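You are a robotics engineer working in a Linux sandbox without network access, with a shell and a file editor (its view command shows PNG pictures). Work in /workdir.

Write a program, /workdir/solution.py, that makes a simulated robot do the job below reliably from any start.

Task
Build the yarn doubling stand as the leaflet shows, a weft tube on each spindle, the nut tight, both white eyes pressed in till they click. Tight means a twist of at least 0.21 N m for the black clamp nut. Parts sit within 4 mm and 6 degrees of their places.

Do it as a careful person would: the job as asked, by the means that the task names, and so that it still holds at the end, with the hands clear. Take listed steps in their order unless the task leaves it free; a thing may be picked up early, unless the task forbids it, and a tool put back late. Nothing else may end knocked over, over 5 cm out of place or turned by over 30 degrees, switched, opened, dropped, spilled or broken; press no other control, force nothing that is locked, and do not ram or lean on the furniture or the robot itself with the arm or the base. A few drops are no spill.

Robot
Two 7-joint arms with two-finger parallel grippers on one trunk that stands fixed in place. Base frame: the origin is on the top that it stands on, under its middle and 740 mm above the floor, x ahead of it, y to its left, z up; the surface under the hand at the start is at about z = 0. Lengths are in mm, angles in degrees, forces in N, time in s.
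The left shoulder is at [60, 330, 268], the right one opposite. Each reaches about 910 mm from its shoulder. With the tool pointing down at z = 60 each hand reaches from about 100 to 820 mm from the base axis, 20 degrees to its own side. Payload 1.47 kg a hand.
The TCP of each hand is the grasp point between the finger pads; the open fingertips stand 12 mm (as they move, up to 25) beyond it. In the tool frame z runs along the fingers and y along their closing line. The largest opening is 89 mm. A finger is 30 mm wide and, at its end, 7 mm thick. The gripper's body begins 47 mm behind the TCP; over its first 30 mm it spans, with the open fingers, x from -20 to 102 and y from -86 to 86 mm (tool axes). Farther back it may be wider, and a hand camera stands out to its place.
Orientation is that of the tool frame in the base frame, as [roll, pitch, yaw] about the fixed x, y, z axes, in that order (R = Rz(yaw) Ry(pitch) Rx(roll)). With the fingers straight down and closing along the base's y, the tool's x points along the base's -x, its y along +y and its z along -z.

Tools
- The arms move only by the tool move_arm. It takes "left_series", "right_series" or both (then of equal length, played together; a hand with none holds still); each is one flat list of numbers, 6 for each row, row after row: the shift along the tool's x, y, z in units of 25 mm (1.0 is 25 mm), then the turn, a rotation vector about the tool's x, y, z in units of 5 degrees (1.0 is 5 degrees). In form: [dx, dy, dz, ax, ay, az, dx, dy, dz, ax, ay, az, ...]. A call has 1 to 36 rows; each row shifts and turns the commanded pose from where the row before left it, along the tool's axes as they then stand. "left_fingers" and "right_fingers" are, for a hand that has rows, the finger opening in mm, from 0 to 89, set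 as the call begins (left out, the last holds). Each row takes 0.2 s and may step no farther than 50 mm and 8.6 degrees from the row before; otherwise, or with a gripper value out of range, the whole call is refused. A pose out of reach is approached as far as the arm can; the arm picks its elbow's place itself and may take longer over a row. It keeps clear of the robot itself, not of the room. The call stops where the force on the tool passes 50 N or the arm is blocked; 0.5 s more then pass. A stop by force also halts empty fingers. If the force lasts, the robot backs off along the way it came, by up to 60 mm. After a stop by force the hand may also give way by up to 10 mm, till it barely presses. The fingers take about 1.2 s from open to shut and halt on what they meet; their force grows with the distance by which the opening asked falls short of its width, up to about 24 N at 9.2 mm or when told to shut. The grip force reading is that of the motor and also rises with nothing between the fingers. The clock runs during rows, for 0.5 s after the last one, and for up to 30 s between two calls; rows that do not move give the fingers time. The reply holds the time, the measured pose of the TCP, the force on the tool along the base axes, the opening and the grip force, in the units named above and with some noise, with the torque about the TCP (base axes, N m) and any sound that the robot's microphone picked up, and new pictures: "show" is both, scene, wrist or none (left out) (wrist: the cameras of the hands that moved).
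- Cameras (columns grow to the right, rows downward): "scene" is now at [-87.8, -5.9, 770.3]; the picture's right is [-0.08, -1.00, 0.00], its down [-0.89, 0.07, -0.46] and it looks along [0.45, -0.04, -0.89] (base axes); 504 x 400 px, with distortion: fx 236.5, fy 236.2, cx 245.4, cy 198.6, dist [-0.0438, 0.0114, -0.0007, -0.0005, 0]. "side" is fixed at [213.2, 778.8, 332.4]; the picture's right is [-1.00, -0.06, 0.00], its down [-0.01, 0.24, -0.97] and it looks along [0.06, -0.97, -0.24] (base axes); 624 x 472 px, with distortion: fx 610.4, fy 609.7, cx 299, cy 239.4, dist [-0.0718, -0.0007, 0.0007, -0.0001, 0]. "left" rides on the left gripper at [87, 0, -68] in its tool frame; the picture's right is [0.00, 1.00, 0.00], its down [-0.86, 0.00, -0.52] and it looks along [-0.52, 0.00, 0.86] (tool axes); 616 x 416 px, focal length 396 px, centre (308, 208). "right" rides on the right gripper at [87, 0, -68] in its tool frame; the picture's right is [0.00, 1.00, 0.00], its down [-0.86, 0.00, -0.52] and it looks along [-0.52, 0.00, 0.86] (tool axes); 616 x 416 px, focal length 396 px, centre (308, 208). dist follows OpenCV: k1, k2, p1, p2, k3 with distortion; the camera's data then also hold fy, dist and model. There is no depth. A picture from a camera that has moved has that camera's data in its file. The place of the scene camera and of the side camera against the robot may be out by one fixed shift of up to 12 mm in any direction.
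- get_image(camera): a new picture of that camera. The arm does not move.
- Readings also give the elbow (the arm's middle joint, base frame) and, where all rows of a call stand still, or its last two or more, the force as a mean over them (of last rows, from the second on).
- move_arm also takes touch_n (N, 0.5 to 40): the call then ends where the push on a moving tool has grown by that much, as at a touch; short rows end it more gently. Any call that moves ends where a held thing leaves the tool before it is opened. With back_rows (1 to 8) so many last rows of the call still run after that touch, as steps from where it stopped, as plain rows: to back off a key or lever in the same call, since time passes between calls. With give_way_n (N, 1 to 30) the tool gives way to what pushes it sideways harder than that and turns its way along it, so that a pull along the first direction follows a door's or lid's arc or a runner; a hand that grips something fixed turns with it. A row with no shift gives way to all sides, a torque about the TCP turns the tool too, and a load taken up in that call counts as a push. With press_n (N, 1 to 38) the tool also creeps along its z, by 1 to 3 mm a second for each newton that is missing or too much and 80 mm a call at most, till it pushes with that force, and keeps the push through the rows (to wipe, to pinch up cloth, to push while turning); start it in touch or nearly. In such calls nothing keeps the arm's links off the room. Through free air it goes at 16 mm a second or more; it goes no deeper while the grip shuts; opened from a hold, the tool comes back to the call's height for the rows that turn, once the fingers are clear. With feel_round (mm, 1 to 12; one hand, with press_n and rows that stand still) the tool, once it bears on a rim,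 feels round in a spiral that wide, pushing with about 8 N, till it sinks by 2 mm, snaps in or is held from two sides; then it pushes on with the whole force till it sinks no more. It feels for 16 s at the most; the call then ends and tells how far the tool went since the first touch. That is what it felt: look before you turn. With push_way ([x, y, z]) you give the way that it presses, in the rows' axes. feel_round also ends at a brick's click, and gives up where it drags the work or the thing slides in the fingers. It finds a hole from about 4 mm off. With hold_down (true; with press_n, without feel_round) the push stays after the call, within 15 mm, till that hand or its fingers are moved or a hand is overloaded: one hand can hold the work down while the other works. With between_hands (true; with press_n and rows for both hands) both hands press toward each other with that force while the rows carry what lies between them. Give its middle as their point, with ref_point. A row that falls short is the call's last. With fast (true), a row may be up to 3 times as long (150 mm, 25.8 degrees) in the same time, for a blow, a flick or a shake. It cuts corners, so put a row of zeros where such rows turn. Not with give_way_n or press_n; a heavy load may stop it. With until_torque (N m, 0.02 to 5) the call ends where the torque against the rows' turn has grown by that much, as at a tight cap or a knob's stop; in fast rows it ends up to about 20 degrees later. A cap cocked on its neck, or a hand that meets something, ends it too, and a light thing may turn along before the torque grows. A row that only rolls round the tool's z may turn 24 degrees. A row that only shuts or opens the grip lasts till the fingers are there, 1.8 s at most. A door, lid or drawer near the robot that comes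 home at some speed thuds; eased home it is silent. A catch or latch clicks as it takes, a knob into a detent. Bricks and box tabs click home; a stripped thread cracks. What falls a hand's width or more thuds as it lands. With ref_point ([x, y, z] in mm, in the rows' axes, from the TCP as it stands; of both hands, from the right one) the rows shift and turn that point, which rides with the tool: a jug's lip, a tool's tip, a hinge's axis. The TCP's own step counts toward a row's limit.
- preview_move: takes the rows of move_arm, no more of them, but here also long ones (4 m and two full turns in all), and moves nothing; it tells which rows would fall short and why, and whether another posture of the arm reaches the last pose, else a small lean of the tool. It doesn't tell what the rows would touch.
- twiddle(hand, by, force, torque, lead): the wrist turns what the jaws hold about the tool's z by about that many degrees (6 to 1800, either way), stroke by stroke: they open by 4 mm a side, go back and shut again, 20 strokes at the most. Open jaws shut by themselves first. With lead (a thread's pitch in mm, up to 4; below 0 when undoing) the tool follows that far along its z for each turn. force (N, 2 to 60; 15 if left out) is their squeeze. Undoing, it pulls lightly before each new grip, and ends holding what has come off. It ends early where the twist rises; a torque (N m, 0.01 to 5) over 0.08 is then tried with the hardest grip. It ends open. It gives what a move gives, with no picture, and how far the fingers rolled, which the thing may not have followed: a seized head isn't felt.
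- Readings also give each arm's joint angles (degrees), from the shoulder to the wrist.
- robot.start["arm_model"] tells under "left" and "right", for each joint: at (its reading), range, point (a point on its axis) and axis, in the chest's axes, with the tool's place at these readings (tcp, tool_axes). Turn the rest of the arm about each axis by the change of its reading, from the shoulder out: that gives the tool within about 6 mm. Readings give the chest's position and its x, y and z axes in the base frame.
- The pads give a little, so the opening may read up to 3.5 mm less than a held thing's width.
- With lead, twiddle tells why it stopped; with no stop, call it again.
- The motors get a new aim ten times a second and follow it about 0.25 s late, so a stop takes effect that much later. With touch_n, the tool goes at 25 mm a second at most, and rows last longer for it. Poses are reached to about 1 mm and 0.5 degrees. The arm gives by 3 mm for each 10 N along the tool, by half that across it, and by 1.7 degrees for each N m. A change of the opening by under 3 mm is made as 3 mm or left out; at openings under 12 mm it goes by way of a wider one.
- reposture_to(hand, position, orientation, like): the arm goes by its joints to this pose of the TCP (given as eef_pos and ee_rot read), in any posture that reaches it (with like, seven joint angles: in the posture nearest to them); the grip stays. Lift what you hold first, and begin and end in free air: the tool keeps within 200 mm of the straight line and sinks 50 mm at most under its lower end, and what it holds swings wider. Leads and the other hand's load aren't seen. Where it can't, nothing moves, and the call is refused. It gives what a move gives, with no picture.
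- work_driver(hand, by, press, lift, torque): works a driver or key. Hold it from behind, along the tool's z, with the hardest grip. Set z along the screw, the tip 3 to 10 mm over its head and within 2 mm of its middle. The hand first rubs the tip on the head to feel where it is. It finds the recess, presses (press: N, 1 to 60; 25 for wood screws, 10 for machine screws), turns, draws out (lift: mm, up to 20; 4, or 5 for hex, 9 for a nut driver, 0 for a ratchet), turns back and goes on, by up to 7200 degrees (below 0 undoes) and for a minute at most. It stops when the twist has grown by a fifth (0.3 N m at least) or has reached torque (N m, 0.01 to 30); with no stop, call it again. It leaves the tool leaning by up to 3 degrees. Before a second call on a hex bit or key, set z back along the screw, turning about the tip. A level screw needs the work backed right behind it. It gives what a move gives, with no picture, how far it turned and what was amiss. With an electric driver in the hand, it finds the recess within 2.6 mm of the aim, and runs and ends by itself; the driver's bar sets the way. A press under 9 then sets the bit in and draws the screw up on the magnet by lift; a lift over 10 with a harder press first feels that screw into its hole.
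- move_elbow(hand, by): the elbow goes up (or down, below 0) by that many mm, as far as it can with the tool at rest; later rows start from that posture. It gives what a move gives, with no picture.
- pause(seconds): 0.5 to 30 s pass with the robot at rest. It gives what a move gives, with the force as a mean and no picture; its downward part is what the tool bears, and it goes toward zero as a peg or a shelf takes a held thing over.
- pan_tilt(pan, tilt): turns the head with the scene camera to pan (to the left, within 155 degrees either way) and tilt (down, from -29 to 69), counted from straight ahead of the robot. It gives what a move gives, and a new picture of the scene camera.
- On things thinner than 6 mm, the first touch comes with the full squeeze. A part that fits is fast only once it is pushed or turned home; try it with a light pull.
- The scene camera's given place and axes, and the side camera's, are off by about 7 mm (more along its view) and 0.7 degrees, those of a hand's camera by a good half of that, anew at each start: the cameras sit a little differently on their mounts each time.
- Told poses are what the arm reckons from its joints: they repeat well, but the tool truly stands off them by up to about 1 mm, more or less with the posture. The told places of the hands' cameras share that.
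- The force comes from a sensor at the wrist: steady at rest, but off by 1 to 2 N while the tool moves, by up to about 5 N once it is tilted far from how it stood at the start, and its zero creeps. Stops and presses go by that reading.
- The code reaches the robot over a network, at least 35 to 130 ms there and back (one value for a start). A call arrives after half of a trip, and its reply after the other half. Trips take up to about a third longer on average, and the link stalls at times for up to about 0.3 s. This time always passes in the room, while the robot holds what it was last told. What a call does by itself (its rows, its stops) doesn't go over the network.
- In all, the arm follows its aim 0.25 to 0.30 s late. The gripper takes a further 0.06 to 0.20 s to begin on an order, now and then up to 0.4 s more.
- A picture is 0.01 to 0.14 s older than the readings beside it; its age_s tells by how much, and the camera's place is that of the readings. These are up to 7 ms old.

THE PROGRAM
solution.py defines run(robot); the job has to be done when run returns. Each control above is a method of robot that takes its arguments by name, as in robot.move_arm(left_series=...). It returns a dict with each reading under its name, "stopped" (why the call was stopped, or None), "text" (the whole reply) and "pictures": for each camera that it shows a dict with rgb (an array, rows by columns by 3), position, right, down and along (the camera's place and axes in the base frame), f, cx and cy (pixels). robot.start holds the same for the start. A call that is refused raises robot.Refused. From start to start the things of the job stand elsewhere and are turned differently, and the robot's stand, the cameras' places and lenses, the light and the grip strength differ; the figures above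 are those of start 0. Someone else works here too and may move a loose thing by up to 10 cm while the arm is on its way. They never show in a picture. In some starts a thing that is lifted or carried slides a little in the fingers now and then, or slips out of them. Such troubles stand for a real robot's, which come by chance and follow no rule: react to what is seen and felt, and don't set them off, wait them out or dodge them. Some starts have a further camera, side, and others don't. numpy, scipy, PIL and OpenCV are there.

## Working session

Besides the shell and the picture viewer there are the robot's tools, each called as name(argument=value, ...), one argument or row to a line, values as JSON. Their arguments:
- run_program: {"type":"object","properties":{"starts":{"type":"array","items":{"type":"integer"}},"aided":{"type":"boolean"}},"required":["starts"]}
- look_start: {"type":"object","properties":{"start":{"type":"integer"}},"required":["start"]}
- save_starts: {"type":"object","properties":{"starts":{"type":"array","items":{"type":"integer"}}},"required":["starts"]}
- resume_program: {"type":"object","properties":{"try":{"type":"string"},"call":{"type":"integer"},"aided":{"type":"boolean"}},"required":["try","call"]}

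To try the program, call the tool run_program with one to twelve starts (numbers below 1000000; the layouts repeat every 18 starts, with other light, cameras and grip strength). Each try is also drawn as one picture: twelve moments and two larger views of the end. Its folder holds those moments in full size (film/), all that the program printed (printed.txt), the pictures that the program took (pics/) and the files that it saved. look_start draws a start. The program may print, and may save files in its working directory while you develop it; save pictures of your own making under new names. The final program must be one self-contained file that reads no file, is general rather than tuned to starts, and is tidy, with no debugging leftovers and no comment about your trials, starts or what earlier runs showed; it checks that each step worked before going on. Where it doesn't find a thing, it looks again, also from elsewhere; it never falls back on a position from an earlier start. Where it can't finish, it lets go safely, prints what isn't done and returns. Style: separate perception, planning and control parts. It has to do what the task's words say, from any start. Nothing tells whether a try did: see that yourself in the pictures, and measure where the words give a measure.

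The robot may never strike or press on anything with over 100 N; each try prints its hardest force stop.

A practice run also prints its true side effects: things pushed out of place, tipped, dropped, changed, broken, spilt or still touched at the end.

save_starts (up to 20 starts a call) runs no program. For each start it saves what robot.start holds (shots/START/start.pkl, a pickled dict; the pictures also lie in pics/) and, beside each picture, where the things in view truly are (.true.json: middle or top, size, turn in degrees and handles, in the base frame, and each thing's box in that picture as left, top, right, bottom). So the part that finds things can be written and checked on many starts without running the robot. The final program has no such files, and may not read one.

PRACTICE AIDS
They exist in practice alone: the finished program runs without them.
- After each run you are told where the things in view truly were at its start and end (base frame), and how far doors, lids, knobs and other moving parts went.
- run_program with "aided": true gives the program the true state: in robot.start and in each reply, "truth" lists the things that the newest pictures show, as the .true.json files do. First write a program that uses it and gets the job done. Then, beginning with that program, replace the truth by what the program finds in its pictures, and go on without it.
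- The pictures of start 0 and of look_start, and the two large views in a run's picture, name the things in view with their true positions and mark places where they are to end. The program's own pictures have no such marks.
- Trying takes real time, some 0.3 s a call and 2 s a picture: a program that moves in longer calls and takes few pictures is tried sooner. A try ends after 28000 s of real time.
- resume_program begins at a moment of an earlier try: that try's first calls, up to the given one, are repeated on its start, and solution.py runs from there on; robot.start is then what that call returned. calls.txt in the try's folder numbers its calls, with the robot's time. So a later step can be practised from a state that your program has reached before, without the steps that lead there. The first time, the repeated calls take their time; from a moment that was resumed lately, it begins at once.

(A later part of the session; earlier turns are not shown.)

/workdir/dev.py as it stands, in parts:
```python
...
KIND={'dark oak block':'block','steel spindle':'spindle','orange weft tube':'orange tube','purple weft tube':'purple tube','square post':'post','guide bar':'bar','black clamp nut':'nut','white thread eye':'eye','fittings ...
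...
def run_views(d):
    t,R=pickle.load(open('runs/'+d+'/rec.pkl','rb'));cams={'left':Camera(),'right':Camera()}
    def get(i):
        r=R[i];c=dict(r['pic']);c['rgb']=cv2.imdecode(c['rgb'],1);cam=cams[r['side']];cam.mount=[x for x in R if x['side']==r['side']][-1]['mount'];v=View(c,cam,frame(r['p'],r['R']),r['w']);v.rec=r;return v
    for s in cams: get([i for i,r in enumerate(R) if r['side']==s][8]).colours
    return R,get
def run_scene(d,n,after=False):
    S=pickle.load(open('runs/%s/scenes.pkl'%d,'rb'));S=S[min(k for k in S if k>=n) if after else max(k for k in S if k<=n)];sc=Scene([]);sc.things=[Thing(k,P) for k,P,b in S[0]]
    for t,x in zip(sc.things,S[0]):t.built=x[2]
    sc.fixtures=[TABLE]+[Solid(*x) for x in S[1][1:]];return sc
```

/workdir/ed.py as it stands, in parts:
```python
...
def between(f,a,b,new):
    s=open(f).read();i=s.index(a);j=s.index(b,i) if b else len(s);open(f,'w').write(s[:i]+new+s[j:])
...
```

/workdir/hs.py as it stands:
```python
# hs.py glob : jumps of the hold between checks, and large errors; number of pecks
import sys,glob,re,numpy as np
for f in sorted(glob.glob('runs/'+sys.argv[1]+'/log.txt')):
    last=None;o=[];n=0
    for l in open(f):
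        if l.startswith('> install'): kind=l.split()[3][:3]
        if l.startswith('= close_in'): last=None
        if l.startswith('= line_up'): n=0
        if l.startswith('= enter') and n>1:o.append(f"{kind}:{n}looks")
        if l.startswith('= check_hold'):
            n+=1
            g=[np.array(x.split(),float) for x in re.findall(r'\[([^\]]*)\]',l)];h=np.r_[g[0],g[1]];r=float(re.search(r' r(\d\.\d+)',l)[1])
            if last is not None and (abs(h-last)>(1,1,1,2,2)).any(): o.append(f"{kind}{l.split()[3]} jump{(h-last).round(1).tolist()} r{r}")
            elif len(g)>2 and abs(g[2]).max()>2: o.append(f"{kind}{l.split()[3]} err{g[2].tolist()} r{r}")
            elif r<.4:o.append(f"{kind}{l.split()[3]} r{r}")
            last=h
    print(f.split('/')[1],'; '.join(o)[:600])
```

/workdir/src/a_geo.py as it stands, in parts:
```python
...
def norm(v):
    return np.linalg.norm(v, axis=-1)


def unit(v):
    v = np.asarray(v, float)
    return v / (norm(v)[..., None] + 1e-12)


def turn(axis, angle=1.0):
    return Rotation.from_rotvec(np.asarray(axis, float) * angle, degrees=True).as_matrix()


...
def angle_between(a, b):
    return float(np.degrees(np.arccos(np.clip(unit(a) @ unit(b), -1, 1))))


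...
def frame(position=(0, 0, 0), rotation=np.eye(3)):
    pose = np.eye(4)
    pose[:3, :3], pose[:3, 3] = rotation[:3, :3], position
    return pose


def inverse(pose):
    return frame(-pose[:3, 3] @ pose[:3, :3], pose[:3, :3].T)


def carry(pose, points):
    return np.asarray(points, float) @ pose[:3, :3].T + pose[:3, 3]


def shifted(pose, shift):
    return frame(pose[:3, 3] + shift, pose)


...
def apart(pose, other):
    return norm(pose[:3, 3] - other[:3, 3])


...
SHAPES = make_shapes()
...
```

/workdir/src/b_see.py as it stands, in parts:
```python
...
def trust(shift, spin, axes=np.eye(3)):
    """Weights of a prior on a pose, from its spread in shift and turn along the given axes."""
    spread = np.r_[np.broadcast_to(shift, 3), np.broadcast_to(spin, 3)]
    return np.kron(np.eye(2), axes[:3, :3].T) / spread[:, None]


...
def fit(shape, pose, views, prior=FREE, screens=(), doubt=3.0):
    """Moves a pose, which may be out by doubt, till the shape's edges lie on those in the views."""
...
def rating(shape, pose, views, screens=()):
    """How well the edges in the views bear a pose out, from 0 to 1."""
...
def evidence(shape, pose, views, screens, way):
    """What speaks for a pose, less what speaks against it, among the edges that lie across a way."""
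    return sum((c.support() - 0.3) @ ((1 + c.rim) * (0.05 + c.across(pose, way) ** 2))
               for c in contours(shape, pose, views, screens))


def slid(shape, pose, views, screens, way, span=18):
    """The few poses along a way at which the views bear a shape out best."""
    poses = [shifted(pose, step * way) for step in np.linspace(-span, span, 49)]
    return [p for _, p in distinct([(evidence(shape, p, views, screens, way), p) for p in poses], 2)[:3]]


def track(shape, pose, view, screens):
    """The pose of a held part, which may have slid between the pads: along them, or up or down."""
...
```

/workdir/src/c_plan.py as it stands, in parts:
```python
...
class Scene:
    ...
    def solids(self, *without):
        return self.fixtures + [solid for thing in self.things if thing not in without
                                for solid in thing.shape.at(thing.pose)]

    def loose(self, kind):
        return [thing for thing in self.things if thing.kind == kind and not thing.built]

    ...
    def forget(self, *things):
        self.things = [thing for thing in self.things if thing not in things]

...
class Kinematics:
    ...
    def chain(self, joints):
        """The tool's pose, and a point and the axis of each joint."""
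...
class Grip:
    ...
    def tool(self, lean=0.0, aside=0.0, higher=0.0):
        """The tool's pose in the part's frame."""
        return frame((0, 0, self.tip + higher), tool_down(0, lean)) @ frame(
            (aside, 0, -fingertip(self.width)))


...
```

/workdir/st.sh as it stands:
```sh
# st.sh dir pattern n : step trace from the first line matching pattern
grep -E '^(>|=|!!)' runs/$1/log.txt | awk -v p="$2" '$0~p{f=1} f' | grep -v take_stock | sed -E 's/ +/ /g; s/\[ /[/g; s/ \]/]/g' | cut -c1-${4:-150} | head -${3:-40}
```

```bash
cd /workdir && sh st.sh 020_start84 'install.*orange' 24 170; cat sv.py; cat dev.py; python sv.py 3 020_start84:53,54,55,56,57,63
```

```text
> install #157 orange tube 0
= inspect #161 v51 True r0.81 orange tube [445.1 131.9 42.1] tilt 11.3 err [-0.9 -0.1 1.1] tilt 11
> choose_grasp #161
= close_in #169 v52 r0.77 F lean 0 open 14 orange tube [445.3 131.4 42.3] tilt 11.4 err [-0.7 -0.6 1.3] tilt 11
= check_hold #170 v53 [0.1 0.2 28.2] [0. 0.2] r0.71 w46.4 err [-0.5 -0.9 1.4] tilt 11
= check_hold #172 v54 [0.2 0.2 28.1] [0.1 0.3] r0.75 w46.4 err [0.5 -0.8 1.5] tilt 11
= check_hold #174 v55 [0.4 0.4 45.7] [-1.6 -0.1] r0.63 w46.4 err [-2.4 1.8 -0.6] tilt 5
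= line_up #174 v55 r0.54 spindle [243.9 -20.5 72.5] tilt 0.4 err [-1.1 -0.5 0.5] tilt 0
= check_hold #176 v56 [0.5 0.4 45.7] [-1.8 -0.1] r0.64 w46.4 err [-2.7 1.7 -0.5] tilt 3
= check_hold #181 v57 [0.5 0.4 45.7] [-1.8 -0.1] r0.63 w46.4 err [-2.9 1.9 0.2] tilt 3
= check_hold #189 v58 [0.5 0.4 45.7] [-1.8 -0.1] r0.63 w46.4 err [-3.6 1.5 0.1] tilt 3
= check_hold #196 v59 [0.6 0.4 45.7] [-1.8 -0.1] r0.63 w46.4 err [-2.7 1.7 0.3] tilt 3
= check_hold #205 v60 [0.6 0.4 45.7] [-1.8 -0.1] r0.63 w46.4 err [-3.1 2.1 0.3] tilt 3
= check_hold #214 v61 [0.6 0.4 45.7] [-1.9 -0.1] r0.63 w46.4 err [-2.8 1.4 -0.4] tilt 3
= check_hold #223 v62 [0.6 0.4 45.7] [-1.9 -0.1] r0.64 w46.4 err [-2.3 1.5 -0.6] tilt 3
= check_hold #230 v63 [0.6 0.4 45.6] [-1.9 -0.1] r0.63 w46.4 err [-2.6 1.5 -0.] tilt 3
= enter #231 v63 True [-1.8 3.9 89.4] F[0. 0.4 -0.4]
= check_hold #234 v64 [0.6 0.4 45.5] [-1.6 -0.2] r0.59 w46.4 err [-2.6 1.8 -0.1] tilt 3
= push_home #234 v64 True [-1.9 4.1 0.9] F[-0.4 0.9 0.4]
= sits #242 v66 True r0.47 [1.4 0.7 0.5 -0.1 -0. 0.] orange tube [245.7 -19.6 72.5] tilt 0.1 err [-1.3 -0.6 0.5] tilt 0
> install #242 post 0
= inspect #247 v68 True r0.75 post [436.1 -369.7 108.4] tilt 0.1 err [1.1 0.3 -0.6] tilt 0
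> choose_grasp #247
= close_in #255 v69 r0.86 F lean 0 open 14 post [435.5 -369.6 108.5] tilt 0.2 err [0.5 0.4 -0.5] tilt 0
# sv.py dir:view[,view..] ... : shows views; held part overlaid; z suffix zooms
exec(open('dev.py').read())
ims=[]
for a in sys.argv[2:]:
    d,l=a.split(':');t,R=pickle.load(open(glob.glob('runs/'+d)[-1]+'/rec.pkl','rb'))
    for i in l.split(','):
        r=R[int(i.rstrip('z'))];c=dict(r['pic']);c['rgb']=cv2.imdecode(c['rgb'],1);cam=Camera();cam.mount=r['mount'];v=View(c,cam,frame(r['p'],r['R']),r['w'])
        it=[(SHAPES[r['tag'][5:]],v.tool@r['hold'])] if 'hold' in r else [(SHAPES[k],P) for k,P in r.get('show',[])]
        im=overlay(v,it,it[0][1][:3,3] if it else carry(v.tool,(0,0,55)),max(it[0][0].reach*1.1,28) if it else 45,330,gamma=.7) if i[-1]=='z' else overlay(v,it,out=490,gamma=.8)
        cv2.putText(im,i,(3,14),0,.5,(0,255,255));ims.append(im)
sheet(ims,int(sys.argv[1]))
import os;os.environ["OMP_NUM_THREADS"]=os.environ["OPENBLAS_NUM_THREADS"]="1"
import glob,pickle,time,sys
for _f in sorted(glob.glob('/workdir/src/[a-e]_*.py')): exec(compile(open(_f).read(),_f,'exec'))
np.set_printoptions(suppress=True,precision=2,linewidth=200)
KIND={'dark oak block':'block','steel spindle':'spindle','orange weft tube':'orange tube','purple weft tube':'purple tube','square post':'post','guide bar':'bar','black clamp nut':'nut','white thread eye':'eye','fittings board':'fittings board','weft board':'weft board'}
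def tposes(truth):
    o=[]
    for t in truth:
        if t['name'] in KIND:
            k=KIND[t['name']];c=np.array(t['centre'],float)
            if 'board' in k:c[2]=0
            elif t['tilt'] in (0,180): c[2]=np.mean(t['foot_top_z'])
            o.append((k,frame(c,turn(Z,t['yaw'])@turn(X,180 if t['tilt']>170 else 0)),t['tilt']))
    return o
def loadrec(d,told=False):
    t,R=pickle.load(open(d+'/rec.pkl','rb'));cams={'left':Camera(),'right':Camera()};V=[]
    for r in R:
        c=r['pic'];c['rgb']=cv2.imdecode(c['rgb'],1)
        tool=frame(r['p'],r['R'])
        if told: tool=frame(c['position'],Rotation.from_matrix(np.c_[c['right'],c['down'],c['along']]).as_matrix())@inverse(CAMERA_MOUNT)
        v=View(c,cams[r['side']],tool,r['w']);v.tag=r['tag'];v.side=r['side'];v.truth=r['truth'];v.rec=r;V.append(v)
    return t,V
def overlay(v,items,centre=None,r=None,out=400,screens=(),gamma=1):
    im=(255*(v.rgb[...,::-1]/255.)**gamma).astype('u1')
    if centre is None: s=out/616;o=np.zeros(2);sz=(out,int(416*s))
    else:
        rp=r*v.focal/norm(centre-v.pose[:3,3]);s=out/(2*rp);o=v.project(np.array(centre,float))-rp;sz=(out,out)
    im=cv2.warpAffine(im,np.array([[s,0,-o[0]*s],[0,s,-o[1]*s]]),sz,flags=cv2.INTER_CUBIC)
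    for sh,T in items:
        c=Contour(sh,T,v,screens)
        for p,ol in zip((c.pixels-o)*s,c.outline): cv2.circle(im,(int(p[0]*16),int(p[1]*16)),14,(0,0,255) if ol else (255,255,0),-1,cv2.LINE_AA,4)
    return im
def sheet(ims,cols,f='pics/a.png'):
    h=max(i.shape[0] for i in ims);w=max(i.shape[1] for i in ims)
    M=np.zeros((h*((len(ims)+cols-1)//cols),w*min(cols,len(ims)),3),np.uint8)
    for k,i in enumerate(ims):M[k//cols*h:k//cols*h+i.shape[0],k%cols*w:k%cols*w+i.shape[1]]=i
    cv2.imwrite(f,M)
def load(d):
    t,V=loadrec(d)
    M=pickle.load(open('mounts.pkl','rb'))
    for v in V: v.camera.mount=M.get((d,v.side),v.rec['mount'])
    return V
DATA=sorted(glob.glob('runs/009*')+glob.glob('runs/010*'))
def alltruth(V):
    n={}
    for v in V:
        tp=tposes(v.truth)
        for k in set(x[0] for x in tp):
            l=[x for x in tp if x[0]==k]
            if len(l)>=len(n.get(k,[])): n[k]=l
    return [x for l in n.values() for x in l]
def run_views(d):
    t,R=pickle.load(open('runs/'+d+'/rec.pkl','rb'));cams={'left':Camera(),'right':Camera()}
    def get(i):
        r=R[i];c=dict(r['pic']);c['rgb']=cv2.imdecode(c['rgb'],1);cam=cams[r['side']];cam.mount=[x for x in R if x['side']==r['side']][-1]['mount'];v=View(c,cam,frame(r['p'],r['R']),r['w']);v.rec=r;return v
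    for s in cams: get([i for i,r in enumerate(R) if r['side']==s][8]).colours
    return R,get
def run_scene(d,n,after=False):
    S=pickle.load(open('runs/%s/scenes.pkl'%d,'rb'));S=S[min(k for k in S if k>=n) if after else max(k for k in S if k<=n)];sc=Scene([]);sc.things=[Thing(k,P) for k,P,b in S[0]]
    for t,x in zip(sc.things,S[0]):t.built=x[2]
    sc.fixtures=[TABLE]+[Solid(*x) for x in S[1][1:]];return sc
```

View /workdir/pics/a.png

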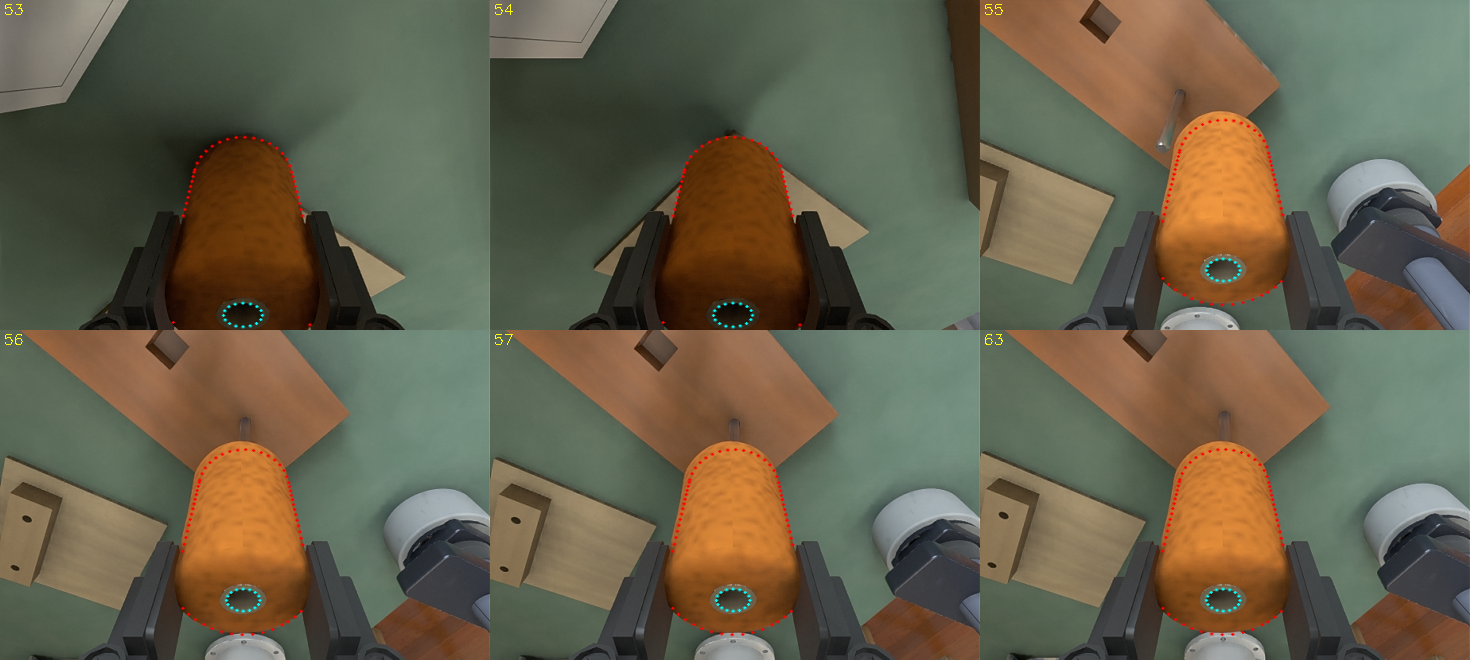

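```bash
cd /workdir && grep -l 'track' t*.py; for f in $(grep -l 'track' t*.py); do echo "--- $f"; cat $f; done; ls -d runs/*/ | wc -l; python hs.py '01[2-9]*' | grep -o '[a-z]*v[0-9]* \(jump\|err\)[^;]*' | head -0; python hs.py '01[2-9]*' | cut -c1-330
```

```text
t8.py
--- t8.py
# slide tracker test
exec(open('dev.py').read())
from collections import defaultdict
rng=np.random.default_rng(0);S=defaultdict(list);t0=time.time();n=0
for d in sys.argv[1:]:
    R,get=run_views(d);last=None
    for i,r in enumerate(R):
        if 'hold' not in r: continue
        k=r['tag'][5:];v=get(i);sc=run_scene(d,r['call']);P=v.tool@r['hold']
        if R[i-1]['tag']=='close_in':org=P
        sc.forget(*[t for t in sc.loose(k) if apart(t.pose,org)<10]);scr=sc.solids()
        tr=[np.array(t['centre']) for t in r['truth'] if KIND.get(t['name'])==k]
        e0=min((norm(P[:3,3]-c) for c in tr),default=0)
        if e0>2.5:
            Q=track(SHAPES[k],P,v,scr)
            if last!=k: print(d[-2:],i,k,'real slide',min(((Q[:3,3]-c).round(1) for c in tr),key=norm),difference(inverse(v.tool)@Q,r['hold']).round(1))
            last=k;continue
        for name,s in (('0',(0,0,0)),('z',(0,0,rng.choice([-1,1])*rng.uniform(1,12))),('x',np.array((.3,0,1))*rng.uniform(-8,8))):
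            Q=track(SHAPES[k],v.tool@shifted(r['hold'],s),v,scr);e=difference(inverse(v.tool)@Q,r['hold']);S[k[-4:],name].append(norm(e[:3]));n+=1
            if norm(e[:3])>1 and name!='x':print(d[-2:],i,k,np.round(s,1),e.round(1))
for k in sorted(set(k for k,_ in S)): print(k,*['%s med %.2f p90 %.2f max %.1f |'%(m,*np.percentile(S[k,m],(50,90,100))) for m in '0zx'])
print((time.time()-t0)/n)
62
012_start36 
012_start47 nut:3looks
012_start50 ora:2looks
012_start51 
012_start53 
012_start58 
013_start36 
013_start50 posv90 err[0.8, -0.2, 13.1] r0.74; posv91 err[0.7, -0.7, 14.0] r0.74; posv92 err[0.2, 0.4, 13.7] r0.79; posv93 err[-0.0, -0.2, 13.9] r0.73; posv94 err[0.4, -0.9, 13.5] r0.74; posv95 err[0.4, -1.0, 13.0] r0.75; posv96 err[0.1, -0.3, 13.0] r0.75; pos:3looks; posv105 err[-0.4, 0.3, 11.2] r0.79; posv106 err[-0.2, 0.0, 11
013_start51 
013_start52 spi:2looks; posv62 err[0.7, 0.1, 3.3] r0.56; posv63 err[0.9, 0.1, 3.6] r0.61; posv64 err[0.7, 0.6, 3.0] r0.57; posv65 err[0.0, 0.1, 2.7] r0.63; posv90 err[0.1, -1.8, 2.3] r0.67
013_start53 
013_start55 
013_start56 spiv33 err[0.0, -0.3, 10.9] r0.52; spiv34 err[0.3, -0.2, 10.7] r0.65; spiv35 err[0.0, 0.2, 10.7] r0.56; spiv36 err[-0.7, 0.4, 10.4] r0.55; spi:2looks; spiv37 err[1.5, -0.5, 10.0] r0.67; spiv38 err[0.2, 0.0, 9.8] r0.54; spiv39 err[1.7, -0.9, 9.2] r0.62; spiv40 err[1.8, -0.7, 9.3] r0.63; spiv41 err[0.1, -0.5, 9.3] r0.5
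013_start57 bar:3looks
013_start59 
013_start60 nutv90 err[1.5, 1.3, -3.4] r0.05; nutv101 err[1.5, 1.3, -8.7] r0.23; eyev140 err[-0.3, -0.1, -3.1] r0.21; eyev141 err[-0.0, -0.4, -5.1] r0.15
014_start61 
014_start62 
014_start68 
014_start69 
015_start61 posv102 err[0.3, -2.1, 0.4] r0.85
015_start68 
015_start69 orav72 err[-0.5, 0.1, 2.8] r0.83
016_start62 
016_start68 bar:3looks; barv113 jump[-0.2, -0.2, -1.2, 1.0, -0.1] r0.77
016_start69 spiv65 jump[1.4, -0.1, 0.5, 0.0, -0.1] r0.75; orav87 err[2.2, -0.1, 1.3] r0.77; eye:5looks
016_start71 orav70 jump[1.5, -0.2, 7.1, -2.9, 0.7] r0.73
017_start71 
018_start71 barv16 jump[-0.2, 0.1, 4.1, 0.0, 0.0] r0.84
019_start62 spi:2looks; spiv52 jump[0.0, -0.4, 4.4, 0.0, -0.2] r0.74; spiv53 err[-0.0, 4.0, 1.4] r0.71; spiv55 err[-2.8, 1.2, -1.5] r0.7; spiv56 err[-2.4, 1.7, -0.8] r0.67; spiv57 err[-2.1, 2.5, -0.8] r0.56; spiv58 err[-2.1, 1.9, -0.7] r0.55; spi:10looks; barv122 jump[1.3, 0.2, 1.5, -0.1, 1.0] r0.58
019_start63 barv126 jump[-0.1, 0.2, -1.2, 0.9, 0.0] r0.71; nutv132 r0.29
019_start64 spi:2looks; posv119 jump[0.2, -0.1, -1.5, 1.0, 0.0] r0.88; barv186 jump[-0.5, 0.1, 5.6, -0.2, 0.0] r0.91
019_start66 
019_start67 orav52 err[0.3, 0.2, -2.4] r0.66; orav56 jump[-1.1, 0.0, -2.5, -0.3, 0.1] r0.61; bar:3looks; nutv84 r0.37; eye:9looks
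019_start70 posv125 jump[0.3, 0.0, 1.8, 0.5, 0.0] r0.94
```

```bash
cd /workdir && cat > t12.py <<'E'
exec(open('dev.py').read())
for d,ids in (('020_start84',range(53,58)),('020_start84',range(70,75)),('019_start62',range(48,60)),('016_start71',range(68,73)),('013_start56',range(30,40)),('013_start50',range(88,93)),('019_start64',range(183,189))):
    R,get=run_views(d)
    for i in ids:
        r=R[i]
        if 'hold' not in r: continue
        k=r['tag'][5:];T=frame(r['p'],r['R']);P=T@r['hold']
        c=[t for t in r['truth'] if KIND.get(t['name'])==k]
        if not c: continue
        t=min(c,key=lambda t:norm(P[:3,3]-t['centre']))
        print(d[-2:],i,k[:3],'true',carry(inverse(T),t['centre']).round(1),'tilt',t['tilt'],'est',r['hold'][:3,3].round(1),np.degrees(r['hold'][:2,2]).round(1),'esttilt %.1f'%angle_between(P[:3,2],Z))
print(t)
E
python t12.py
```

```text
84 53 ora true [-0.  -1.  29.6] tilt 11 est [ 0.1  0.2 28.2] [0.  0.2] esttilt 11.5
84 54 ora true [-0.5 -0.2 29.7] tilt 11 est [ 0.2  0.2 28.1] [0.1 0.3] esttilt 11.5
84 55 ora true [ 3.1 -0.9 45.1] tilt 5 est [ 0.4  0.4 45.7] [-1.6 -0.1] esttilt 1.9
84 56 ora true [ 3.3 -1.2 45.1] tilt 3 est [ 0.5  0.4 45.7] [-1.8 -0.1] esttilt 0.3
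84 57 ora true [ 3.6 -1.3 45.8] tilt 3 est [ 0.5  0.4 45.7] [-1.8 -0.1] esttilt 0.3
84 70 pos true [-0.7  0.6 73.8] tilt 0 est [ 0.4  0.1 74.1] [-0.2 -0.2] esttilt 0.2
84 71 pos true [-0.8  0.5 74.2] tilt 0 est [ 0.5  0.1 73.6] [ 0.1 -0.1] esttilt 0.3
84 72 pos true [-0.8  0.6 77.6] tilt 0 est [ 0.6 -0.  76.4] [ 0.3 -0. ] esttilt 0.3
84 73 pos true [-0.4  0.3 77.4] tilt 0 est [ 0.7 -0.  76.4] [ 0.3 -0. ] esttilt 0.3
84 74 pos true [-0.3 -0.  76.9] tilt 0 est [ 0.7 -0.  76.3] [ 0.3 -0. ] esttilt 0.5
62 51 spi true [-2.5 -0.2 25.6] tilt 90 est [-4.6  0.5 24.7] [-56.6   0.7] esttilt 87.9
62 52 spi true [-2.4 -0.2 25.3] tilt 90 est [-4.6  0.1 29.1] [-56.6   0.5] esttilt 88.3
62 53 spi true [-1.6  0.  25.9] tilt 33 est [-4.3  0.1 29.1] [-56.3   0.2] esttilt 31.7
62 55 spi true [ 1.5  0.1 58.1] tilt 32 est [-1.9 -0.1 58.8] [0.3 0.2] esttilt 31.2
62 56 spi true [ 1.1 -0.4 58. ] tilt 1 est [-1.8  0.  58.8] [0.2 0.1] esttilt 0.3
62 57 spi true [ 1.6  0.4 58. ] tilt 1 est [-1.7  0.  58.8] [0.1 0. ] esttilt 0.2
62 58 spi true [ 1.2 -0.1 58.1] tilt 1 est [-1.7  0.  58.8] [0.1 0.1] esttilt 0.2
62 59 spi true [ 0.7  0.1 58. ] tilt 0 est [-1.6 -0.  58.8] [0.2 0.1] esttilt 0.3
71 69 ora true [-0.9 -0.  28.4] tilt 10 est [-0.1 -0.1 27.6] [ 0.5 -0.2] esttilt 10.2
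71 70 ora true [ 0.7 -0.4 35.3] tilt 6 est [ 1.4 -0.3 34.7] [-2.4  0.5] esttilt 7.3
56 32 spi true [ 0.7 -0.9 55. ] tilt 0 est [ 0.3  0.1 54.3] [ 0.4 -0.2] esttilt 0.5
56 33 spi true [-0.1 -0.1 65.1] tilt 0 est [ 0.1  0.  54.2] [-0.1 -0. ] esttilt 0.2
56 34 spi true [-0.1 -0.  65. ] tilt 0 est [ 0.2 -0.  54.3] [ 0.1 -0.1] esttilt 0.2
56 35 spi true [ 1.   0.2 65. ] tilt 0 est [ 0.9 -0.  54.3] [-1.1 -0.1] esttilt 1.0
56 36 spi true [ 2.  -0.1 64.7] tilt 0 est [ 0.9  0.  54.3] [-0.5 -0.2] esttilt 0.8
56 37 spi true [-0.8  0.2 64.3] tilt 2 est [ 0.7 -0.2 54.3] [-0.4  0. ] esttilt 0.4
56 38 spi true [ 0.2 -0.  64.1] tilt 1 est [ 0.5 -0.1 54.3] [-0.6  0. ] esttilt 1.4
56 39 spi true [-2.2 -0.3 63.5] tilt 3 est [-0.1 -0.3 54.3] [-0.5  0.3] esttilt 1.6
50 89 pos true [-0.4  0.6 72.4] tilt 0 est [-0.5 -0.  72.7] [-0.2 -0.2] esttilt 0.5
50 90 pos true [-1.   0.6 85.7] tilt 0 est [-0.5  0.  72.6] [-0.2 -0.1] esttilt 0.5
50 91 pos true [-1.3  0.5 86.5] tilt 1 est [-0.5  0.  72.5] [-0.2 -0.1] esttilt 0.2
50 92 pos true [ 0.   0.4 86.2] tilt 0 est [-0.3 -0.1 72.5] [ 0.3 -0.1] esttilt 0.2
64 183 bar true [44.3  1.1 20.2] tilt 90 est [44.5 -0.2 20. ] [-0.3  0.3] esttilt 89.8
64 185 bar true [ 0.4  0.1 19.8] tilt 90 est [-0.8 -0.1 20.4] [0.3 0.1] esttilt 89.9
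64 186 bar true [-1.6  0.6 27.4] tilt 0 est [-1.3 -0.  26. ] [0.1 0.1] esttilt 0.3
64 187 bar true [-1.9  0.7 27.2] tilt 0 est [-1.3 -0.  26.1] [0.1 0.1] esttilt 0.3
64 188 bar true [-1.6  0.8 27.6] tilt 0 est [-1.3 -0.1 26. ] [0.2 0. ] esttilt 0.3
{'name': 'guide bar', 'centre': [238.0, 78.0, 195.0], 'size': [200.0, 28.0, 16.0], 'yaw': -143.0, 'tilt': 0, 'foot_top_z': [187.0, 203.0]}
```

```bash
cd /workdir && cp -r src src_020 && cat > t13.py <<'E'
exec(open('dev.py').read())
from collections import defaultdict
old=track
def track2(shape, pose, view, screens,pen=.012):
    views, (_, closing, along) = [view], view.tool[:3, :3].T
    pads = carry(view.tool, 12 * Z)
    def moved(swing):
        swung = frame(pads, turn(closing, swing)) @ shifted(pose, -pads)
        for way in (along, unit(Z - closing[2] * closing)):
            for guess in slid(shape, swung, views, screens, way):
                found = fit(shape, guess, views, trust((0.5, 1, 1), (1, 2, 1), view.tool), screens, 1)
                yield (1 - pen * abs(swing)) * evidence(shape, found, views, screens, along), found
    stayed = fit(shape, pose, views, trust((0.5, 1, 0.4), (1, 2, 1), view.tool), screens, 1.5)
    if max(m for m,_ in moved(0)) < 1.3 * max(evidence(shape, stayed, views, screens, along), 0) + 0.5:
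        return stayed
    return max(itertools.chain(*map(moved, range(-12, 13, 3))), key=lambda item: item[0])[1]
def ctx(d,R,i):
    r=R[i];k=r['tag'][5:];sc=run_scene(d,r['call'])
    j=i
    while R[j-1]['tag']!='close_in': j-=1
    org=frame(R[j]['p'],R[j]['R'])@R[j]['hold']
    sc.forget(*[t for t in sc.loose(k) if apart(t.pose,org)<10]);return k,sc.solids()
if sys.argv[1]=='real':
  for d,i in (('020_start84',55),('020_start84',72),('016_start71',70),('013_start56',33),('013_start50',90),('013_start50',105),('013_start52',62),('019_start64',186),('013_start60',90),('013_start60',101),('013_start60',140),('019_start62',52),('019_start67',56),('020_start81',77)):
    R,get=run_views(d);r=R[i];v=get(i);k,scr=ctx(d,R,i)
    h=[x for x in R[:i] if 'hold' in x][-1]['hold'];P=v.tool@h
    t=min([t for t in r['truth'] if KIND.get(t['name'])==k],key=lambda t:norm(P[:3,3]-t['centre']))
    o=[]
    for f in (old,track2):
        t0=time.time();Q=f(SHAPES[k],P,v,scr);H=inverse(v.tool)@Q
        o.append(f"{(H[:3,3]-carry(inverse(v.tool),t['centre'])).round(1)} sw{np.degrees(H[0,2]-h[0,2]):.1f} t{angle_between(Q[:3,2],Z):.0f} r{rating(SHAPES[k],Q,[v],scr):.2f}")
    print(d[-2:],i,k[:3],'tilt',t['tilt'],*o,'%.1fs'%(time.time()-t0))
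else:
  rng=np.random.default_rng(0);S=defaultdict(list)
  for d in sys.argv[1:]:
    R,get=run_views(d)
    for i,r in enumerate(R):
        if 'hold' not in r or R[i-3]['tag']!='close_in': continue
        v=get(i);k,scr=ctx(d,R,i);sh=SHAPES[k];foot=-sh.half*Z
        for name,sw in (('slide',0),('swing',rng.choice([-1,1])*rng.uniform(3,8))):
            s=rng.uniform(2,6 if sh.reach<20 else 14)
            h=frame(-s*Z)@frame(12*Z,turn(Y,sw))@shifted(r['hold'],-12*Z)
            for f in (old,track2):
                H=inverse(v.tool)@f(sh,v.tool@h,v,scr);S[k[-4:],name,f is old].append(norm((carry(H,foot)-carry(r['hold'],foot))[:2]))
  for k in sorted(set(k for k,_,_ in S)):
    for name in('slide','swing'): print(k,name,*['%s med %.2f p90 %.2f max %.1f |'%('old' if m else 'new',*np.percentile(S[k,name,m],(50,90,100))) for m in (True,False)])
E
(python t13.py 020_start72 020_start77 020_start78 020_start81 020_start83 > o1.txt 2>&1 &) ; python t13.py real; sleep 200; cat o1.txt
```

```text
84 55 ora tilt 5 [-2.7  1.3  0.6] sw-1.8 t2 r0.63 [-1.9  1.1  0.8] sw-3.3 t3 r0.63 3.5s
84 72 pos tilt 0 [ 1.4 -0.6 -1.2] sw0.1 t0 r0.63 [ 1.4 -0.6 -1.2] sw0.1 t0 r0.63 4.5s
71 70 ora tilt 6 [ 0.6  0.1 -0.5] sw-2.8 t7 r0.73 [ 1.7  0.3 -1. ] sw-3.6 t7 r0.74 3.5s
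56 33 spi tilt 0 [ 0.2  0.2 -1.3] sw0.4 t1 r0.74 [ 0.2  0.2 -1.3] sw0.4 t1 r0.74 3.4s
50 90 pos tilt 0 [ 0.5 -0.6 -0.5] sw0.8 t0 r0.83 [ 0.5 -0.6 -0.5] sw0.8 t0 r0.83 4.4s
50 105 pos tilt 0 [-0.3  0.4 -0.4] sw1.1 t0 r0.89 [-0.3  0.4 -0.4] sw1.1 t0 r0.89 4.3s
52 62 pos tilt 0 [ 0.4  0.6 -0.8] sw0.2 t0 r0.64 [ 0.4  0.6 -0.8] sw0.2 t0 r0.64 4.6s
64 186 bar tilt 0 [ 0.3 -0.7 -1.4] sw-0.2 t0 r0.91 [ 0.3 -0.7 -1.4] sw-0.2 t0 r0.91 3.8s
60 90 nut tilt 2 [ 1.8  0.3 -1.5] sw-2.6 t3 r0.68 [ 1.8  0.3 -1.5] sw-2.6 t3 r0.68 3.9s
60 101 nut tilt 2 [ 2.9  0.2 -2.5] sw-3.1 t3 r0.67 [ 2.9  0.2 -2.5] sw-3.1 t3 r0.67 3.2s
60 140 eye tilt 1 [-0.2 -0.1  0.3] sw0.0 t0 r0.75 [-0.2 -0.1  0.3] sw0.0 t0 r0.75 3.1s
62 52 spi tilt 90 [-2.2  0.3  3.8] sw0.1 t88 r0.74 [-2.2  0.3  3.8] sw0.1 t88 r0.74 3.1s
67 56 ora tilt 1 [-0.9  0.9 -0.7] sw-0.3 t1 r0.61 [-0.9  0.9 -0.7] sw-0.3 t1 r0.61 2.9s
81 77 bar tilt 1 [-0.1  0.4 -1.2] sw1.1 t1 r0.79 [-0.1  0.2 -1.5] sw1.5 t1 r0.81 4.1s
```

```bash
cd /workdir && cat o1.txt; python - <<'E'
s=open('t13.py').read()
a=s.index('def track2');b=s.index('def ctx')
s=s[:a]+'''def track2(shape, pose, view, screens):
    views, (_, closing, along) = [view], view.tool[:3, :3].T
    merit = partial(evidence, shape, views=views, screens=screens, way=along)
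    stayed = fit(shape, pose, views, trust((0.5, 1, 0.4), (1, 2, 1), view.tool), screens, 1.5)
    moved = max((fit(shape, guess, views, trust((0.5, 1, 1), (1, 2, 1), view.tool), screens, 1)
                 for way in (along, unit(Z - closing[2] * closing))
                 for guess in slid(shape, pose, views, screens, way)), key=merit)
    if merit(moved) < 1.3 * max(merit(stayed), 0) + 0.5:
        return stayed
    swung = [fit(shape, moved, views, trust(2, (4, 6, 1), view.tool), screens, doubt) for doubt in (2, 4, 7)]
    return max([moved,*swung],key=lambda p:rating(shape,p,views,screens)+.04*(p is moved))
'''+s[b:]
open('t13.py','w').write(s)
E
pkill -f t13.py; (python t13.py 020_start72 020_start77 020_start78 020_start81 020_start83 > o2.txt 2>&1 &) ; python t13.py real; sleep 150; cat o2.txt
```

```text
84 55 ora tilt 5 [-2.7  1.3  0.6] sw-1.8 t2 r0.63 [ 0.9  0.4 -1. ] sw-4.5 t5 r0.85 0.5s
84 72 pos tilt 0 [ 1.4 -0.6 -1.2] sw0.1 t0 r0.63 [ 1.4 -0.6 -1.2] sw0.1 t0 r0.63 0.6s
71 70 ora tilt 6 [ 0.6  0.1 -0.5] sw-2.8 t7 r0.73 [ 1.   0.1 -0.7] sw-3.1 t7 r0.77 0.4s
56 33 spi tilt 0 [ 0.2  0.2 -1.3] sw0.4 t1 r0.74 [ 0.2  0.2 -1.3] sw0.4 t1 r0.74 0.4s
50 90 pos tilt 0 [ 0.5 -0.6 -0.5] sw0.8 t0 r0.83 [ 0.5 -0.6 -0.5] sw0.8 t0 r0.83 0.6s
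50 105 pos tilt 0 [-0.3  0.4 -0.4] sw1.1 t0 r0.89 [-0.3  0.4 -0.4] sw1.1 t0 r0.89 0.6s
52 62 pos tilt 0 [ 0.4  0.6 -0.8] sw0.2 t0 r0.64 [ 0.4  0.6 -0.8] sw0.2 t0 r0.64 0.6s
64 186 bar tilt 0 [ 0.3 -0.7 -1.4] sw-0.2 t0 r0.91 [ 0.3 -0.7 -1.4] sw-0.2 t0 r0.91 0.6s
60 90 nut tilt 2 [ 1.8  0.3 -1.5] sw-2.6 t3 r0.68 [ 1.8  0.3 -1.5] sw-2.6 t3 r0.68 0.5s
60 101 nut tilt 2 [ 2.9  0.2 -2.5] sw-3.1 t3 r0.67 [ 1.3  0.2 -1.1] sw-2.8 t3 r0.76 0.4s
60 140 eye tilt 1 [-0.2 -0.1  0.3] sw0.0 t0 r0.75 [-0.2 -0.1  0.3] sw0.0 t0 r0.75 0.5s
62 52 spi tilt 90 [-2.2  0.3  3.8] sw0.1 t88 r0.74 [-2.2  0.3  3.8] sw0.1 t88 r0.74 0.5s
67 56 ora tilt 1 [-0.9  0.9 -0.7] sw-0.3 t1 r0.61 [-0.9  0.9 -0.7] sw-0.3 t1 r0.61 0.4s
81 77 bar tilt 1 [-0.1  0.4 -1.2] sw1.1 t1 r0.79 [-0.1  0.4 -1.2] sw1.1 t1 r0.79 0.5s
bar slide old med 0.15 p90 0.21 max 0.3 | new med 0.15 p90 0.69 max 1.0 |
bar swing old med 0.94 p90 1.58 max 1.8 | new med 0.34 p90 1.01 max 1.0 |
eye slide old med 0.05 p90 0.22 max 1.0 | new med 0.05 p90 0.22 max 1.0 |
eye swing old med 1.33 p90 1.94 max 3.1 | new med 0.92 p90 1.56 max 3.1 |
ndle slide old med 0.05 p90 0.09 max 0.1 | new med 0.05 p90 0.09 max 0.1 |
ndle swing old med 10.18 p90 13.71 max 13.9 | new med 10.18 p90 13.58 max 13.9 |
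nut slide old med 0.05 p90 0.72 max 1.1 | new med 0.05 p90 0.72 max 1.1 |
nut swing old med 1.86 p90 1.98 max 2.1 | new med 0.61 p90 1.98 max 2.1 |
post slide old med 0.02 p90 0.05 max 0.1 | new med 0.02 p90 0.05 max 0.1 |
post swing old med 15.41 p90 20.04 max 21.8 | new med 0.15 p90 11.47 max 12.0 |
tube slide old med 0.03 p90 0.19 max 0.2 | new med 0.03 p90 0.21 max 0.2 |
tube swing old med 4.29 p90 5.54 max 6.8 | new med 0.11 p90 5.01 max 5.4 |
```

```bash
cd /workdir && python - <<'E'
exec(open('ed.py').read())
between(B,'def track(','def all_round','''def track(shape, pose, view, screens):
    """The pose of a held part, which may have slid between the pads, along them or up or down, and
    swung a little as it did."""
    views, (_, closing, along) = [view], view.tool[:3, :3].T
    merit = partial(evidence, shape, views=views, screens=screens, way=along)
    stayed = fit(shape, pose, views, trust((0.5, 1, 0.4), (1, 2, 1), view.tool), screens, 1.5)
    moved = max((fit(shape, guess, views, trust((0.5, 1, 1), (1, 2, 1), view.tool), screens, 1)
                 for way in (along, unit(Z - closing[2] * closing))
                 for guess in slid(shape, pose, views, screens, way)), key=merit)
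    if merit(moved) < 1.3 * max(merit(stayed), 0) + 0.5:
        return stayed
    loosely = trust(2, (4, 6, 1), view.tool)
    swung = [fit(shape, moved, views, loosely, screens, doubt) for doubt in (2, 4, 7)]
    return max(moved, *swung, key=lambda p: rating(shape, p, views, screens) + 0.04 * (p is moved))


''')
E
cat ed.py; grep -n -A3 'return max(moved' src/b_see.py; awk 'length>100{print FILENAME":"FNR": "length}' src/*.py | wc -l;  awk 'length>110{print FILENAME":"FNR": "length}' src/*.py
```

```text
def sub(f,a,b):
    s=open(f).read();assert s.count(a)==1,(f,a,s.count(a));open(f,'w').write(s.replace(a,b))
def between(f,a,b,new):
    s=open(f).read();i=s.index(a);j=s.index(b,i) if b else len(s);open(f,'w').write(s[:i]+new+s[j:])
A,B,C,D,E=('src/'+x+'.py' for x in 'a_geo b_see c_plan d_control e_job'.split())
272:    return max(moved, *swung, key=lambda p: rating(shape, p, views, screens) + 0.04 * (p is moved))
273-
274-
275-def all_round(pose, step, axes=np.eye(3)):
41
```

```bash
cd /workdir && awk 'length>100{print substr(FILENAME,5,1)":"FNR":"$0}' src/*.py
```

```text
b:62:        tint = np.dstack([light[..., 0] - light[..., 1], light[..., 2] - light[..., 1], light.mean(-1)])
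b:160:        return np.maximum(support, 0.6 * (sample(gleam, core) - sample(gleam, self.pixels + 3 * self.normal)))
b:228:    alike = {"white": ("steel",), "steel": ("steel", "purple"), "wood": ()}.get(shape.colour, (shape.colour,))
b:248:    """What speaks for a pose, less what speaks against it, among the edges that lie across a way."""
b:256:    return [p for _, p in distinct([(evidence(shape, p, views, screens, way), p) for p in poses], 2)[:3]]
b:276:    return [shifted(pose, axes[:3, :2] @ by) for by in itertools.product((-step, 0, step), repeat=2)]
b:281:    fits = [fit(shape, guess, views, prior, screens, doubt) for guess in all_round(pose, doubt, axes)]
b:321:            for tilt, step in ((0, 360), (30, 90), (85, 30), (180, 360)) for yaw in range(0, 360, step)]
b:339:            ray = ray[in_work_area(ray) & (size > 0.3) & (size < 4) & (gap > 2) & (gap < shape.reach + 5)
b:342:                shares = np.array([colour_share(shape, frame(point), views, solids) for point in ray])
b:345:    return [tumbled(shape, pose) for share, pose in distinct(spots, shape.half[0])[:6] if share > 0.3]
b:354:    return [turn(Z, yaw) for yaw in {"block": (0,), "weft board": (0, 90, 180, 270)}.get(kind, (0, 180))]
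b:358:    """The frames, x along it, in which a long part that an eye sees at a spot can rest on the solids."""
b:406:        rim = np.maximum(1 - abs(beyond.max(-1)) / step, 0) * np.sign(beyond[..., 0] - beyond[..., 1])
b:420:    spots = [spot for view in views for spot in outline_spots(half, top, shape.colour, view, solids)]
b:423:            rests = [rest @ frame(-shape.half.min() * Z) for rest in propped(shape, spot, eye, solids)]
b:454:    """The best fit close to a pose, with its merit; edges that run on past a rod's ends lower that."""
b:474:    merit, pose = best_fit(kind, [guess for guess in guesses if apart(guess, pose) < 25], views, solids, 5)
b:487:    """Every place where the views show a thing of a kind, with its merit, the best first. Riders are
b:490:    groups = blob_guesses(shape, views, solids) if shape.reach < 50 else outline_guesses(kind, views, solids)
b:509:    seen = [sample(view.colours["table"], view.project(points)) * view.shows(points) for view in views]
c:46:        places = [Place(kind, seat, board, spot) for spot in spots for board in self.loose(seat.base)]
c:62:        """Puts the block at a pose, with all that is built on it, unless it is there within doubt."""
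c:73:# A part's seat: the kind of thing that carries it, the height of its middle over that one's, how far
c:74:# it slides in, after how much of that it is surely on its way, its sideways play, within what height
c:153:        joints, free = np.array([heading * mirror, -20, 0, 140, -roll * mirror, 60, 0.0]), [0, 1, 3, 4, 5, 6]
c:250:    ways = sorted((distance + 3 * abs(lean) + 0.6 * abs(abs(side) - 45), distance, lean, side + offset)
c:251:                  for distance in nearest + np.array((0, 40, 90, 150, 220)) for lean in (0, -12, -24, 12, 24)
c:297:# A way to hold a part: to fit it, to pass it to the other hand, or only to move it to a better spot.
c:346:    for (axes, rotation, lean, width, cost), aside in itertools.product(crosswise(kind, pose), ASIDES):
c:419:            rated.append(((gaps(around + shift, obstacles) < 0).mean() + abs(distance - 40) / 2000, shift))
c:430:    for shift, aside, yaw in itertools.product(open_shifts(kind, pose, obstacles), ASIDES, range(0, 360, 90)):
c:451:            ways.append((abs(low[4:] - (0, 60, 0)).sum() + 5 * angle_between(tool[:3, 2], -Z), spin))
c:483:    """The turns in which to put down a held part: upright if it can stand, flat, or as it was found."""
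d:111:        return self.follow(leg(self.aim, near, 3) + leg(near, shifted(self.aim, by), 1), touch_n=force)
d:114:        """Brings a point of the tool's frame exactly over its place, against the joints' friction."""
d:150:        squared = turn_onto(hold[:3, 2], hold[:3, 2] * (1, 0, 1)) if abs(hold[1, 2]) < 0.3 else np.eye(3)
e:19:        self.passed_over = []   # finds that a closer look did not bear out, or that no hand can take
e:55:            if merit > GLIMPSED and self.scene.missing(kind) and all(apart(pose, p) > 12 for p in known):
e:148:                if norm(error[:2]) < 3.5 and error[2] < 2.5 + proud and norm(error[3:5]) < 5 + proud:
e:449:        base = self.fitted.get((seat.base, end)) or self.fitted.get((seat.base, 0), self.scene.block)
```

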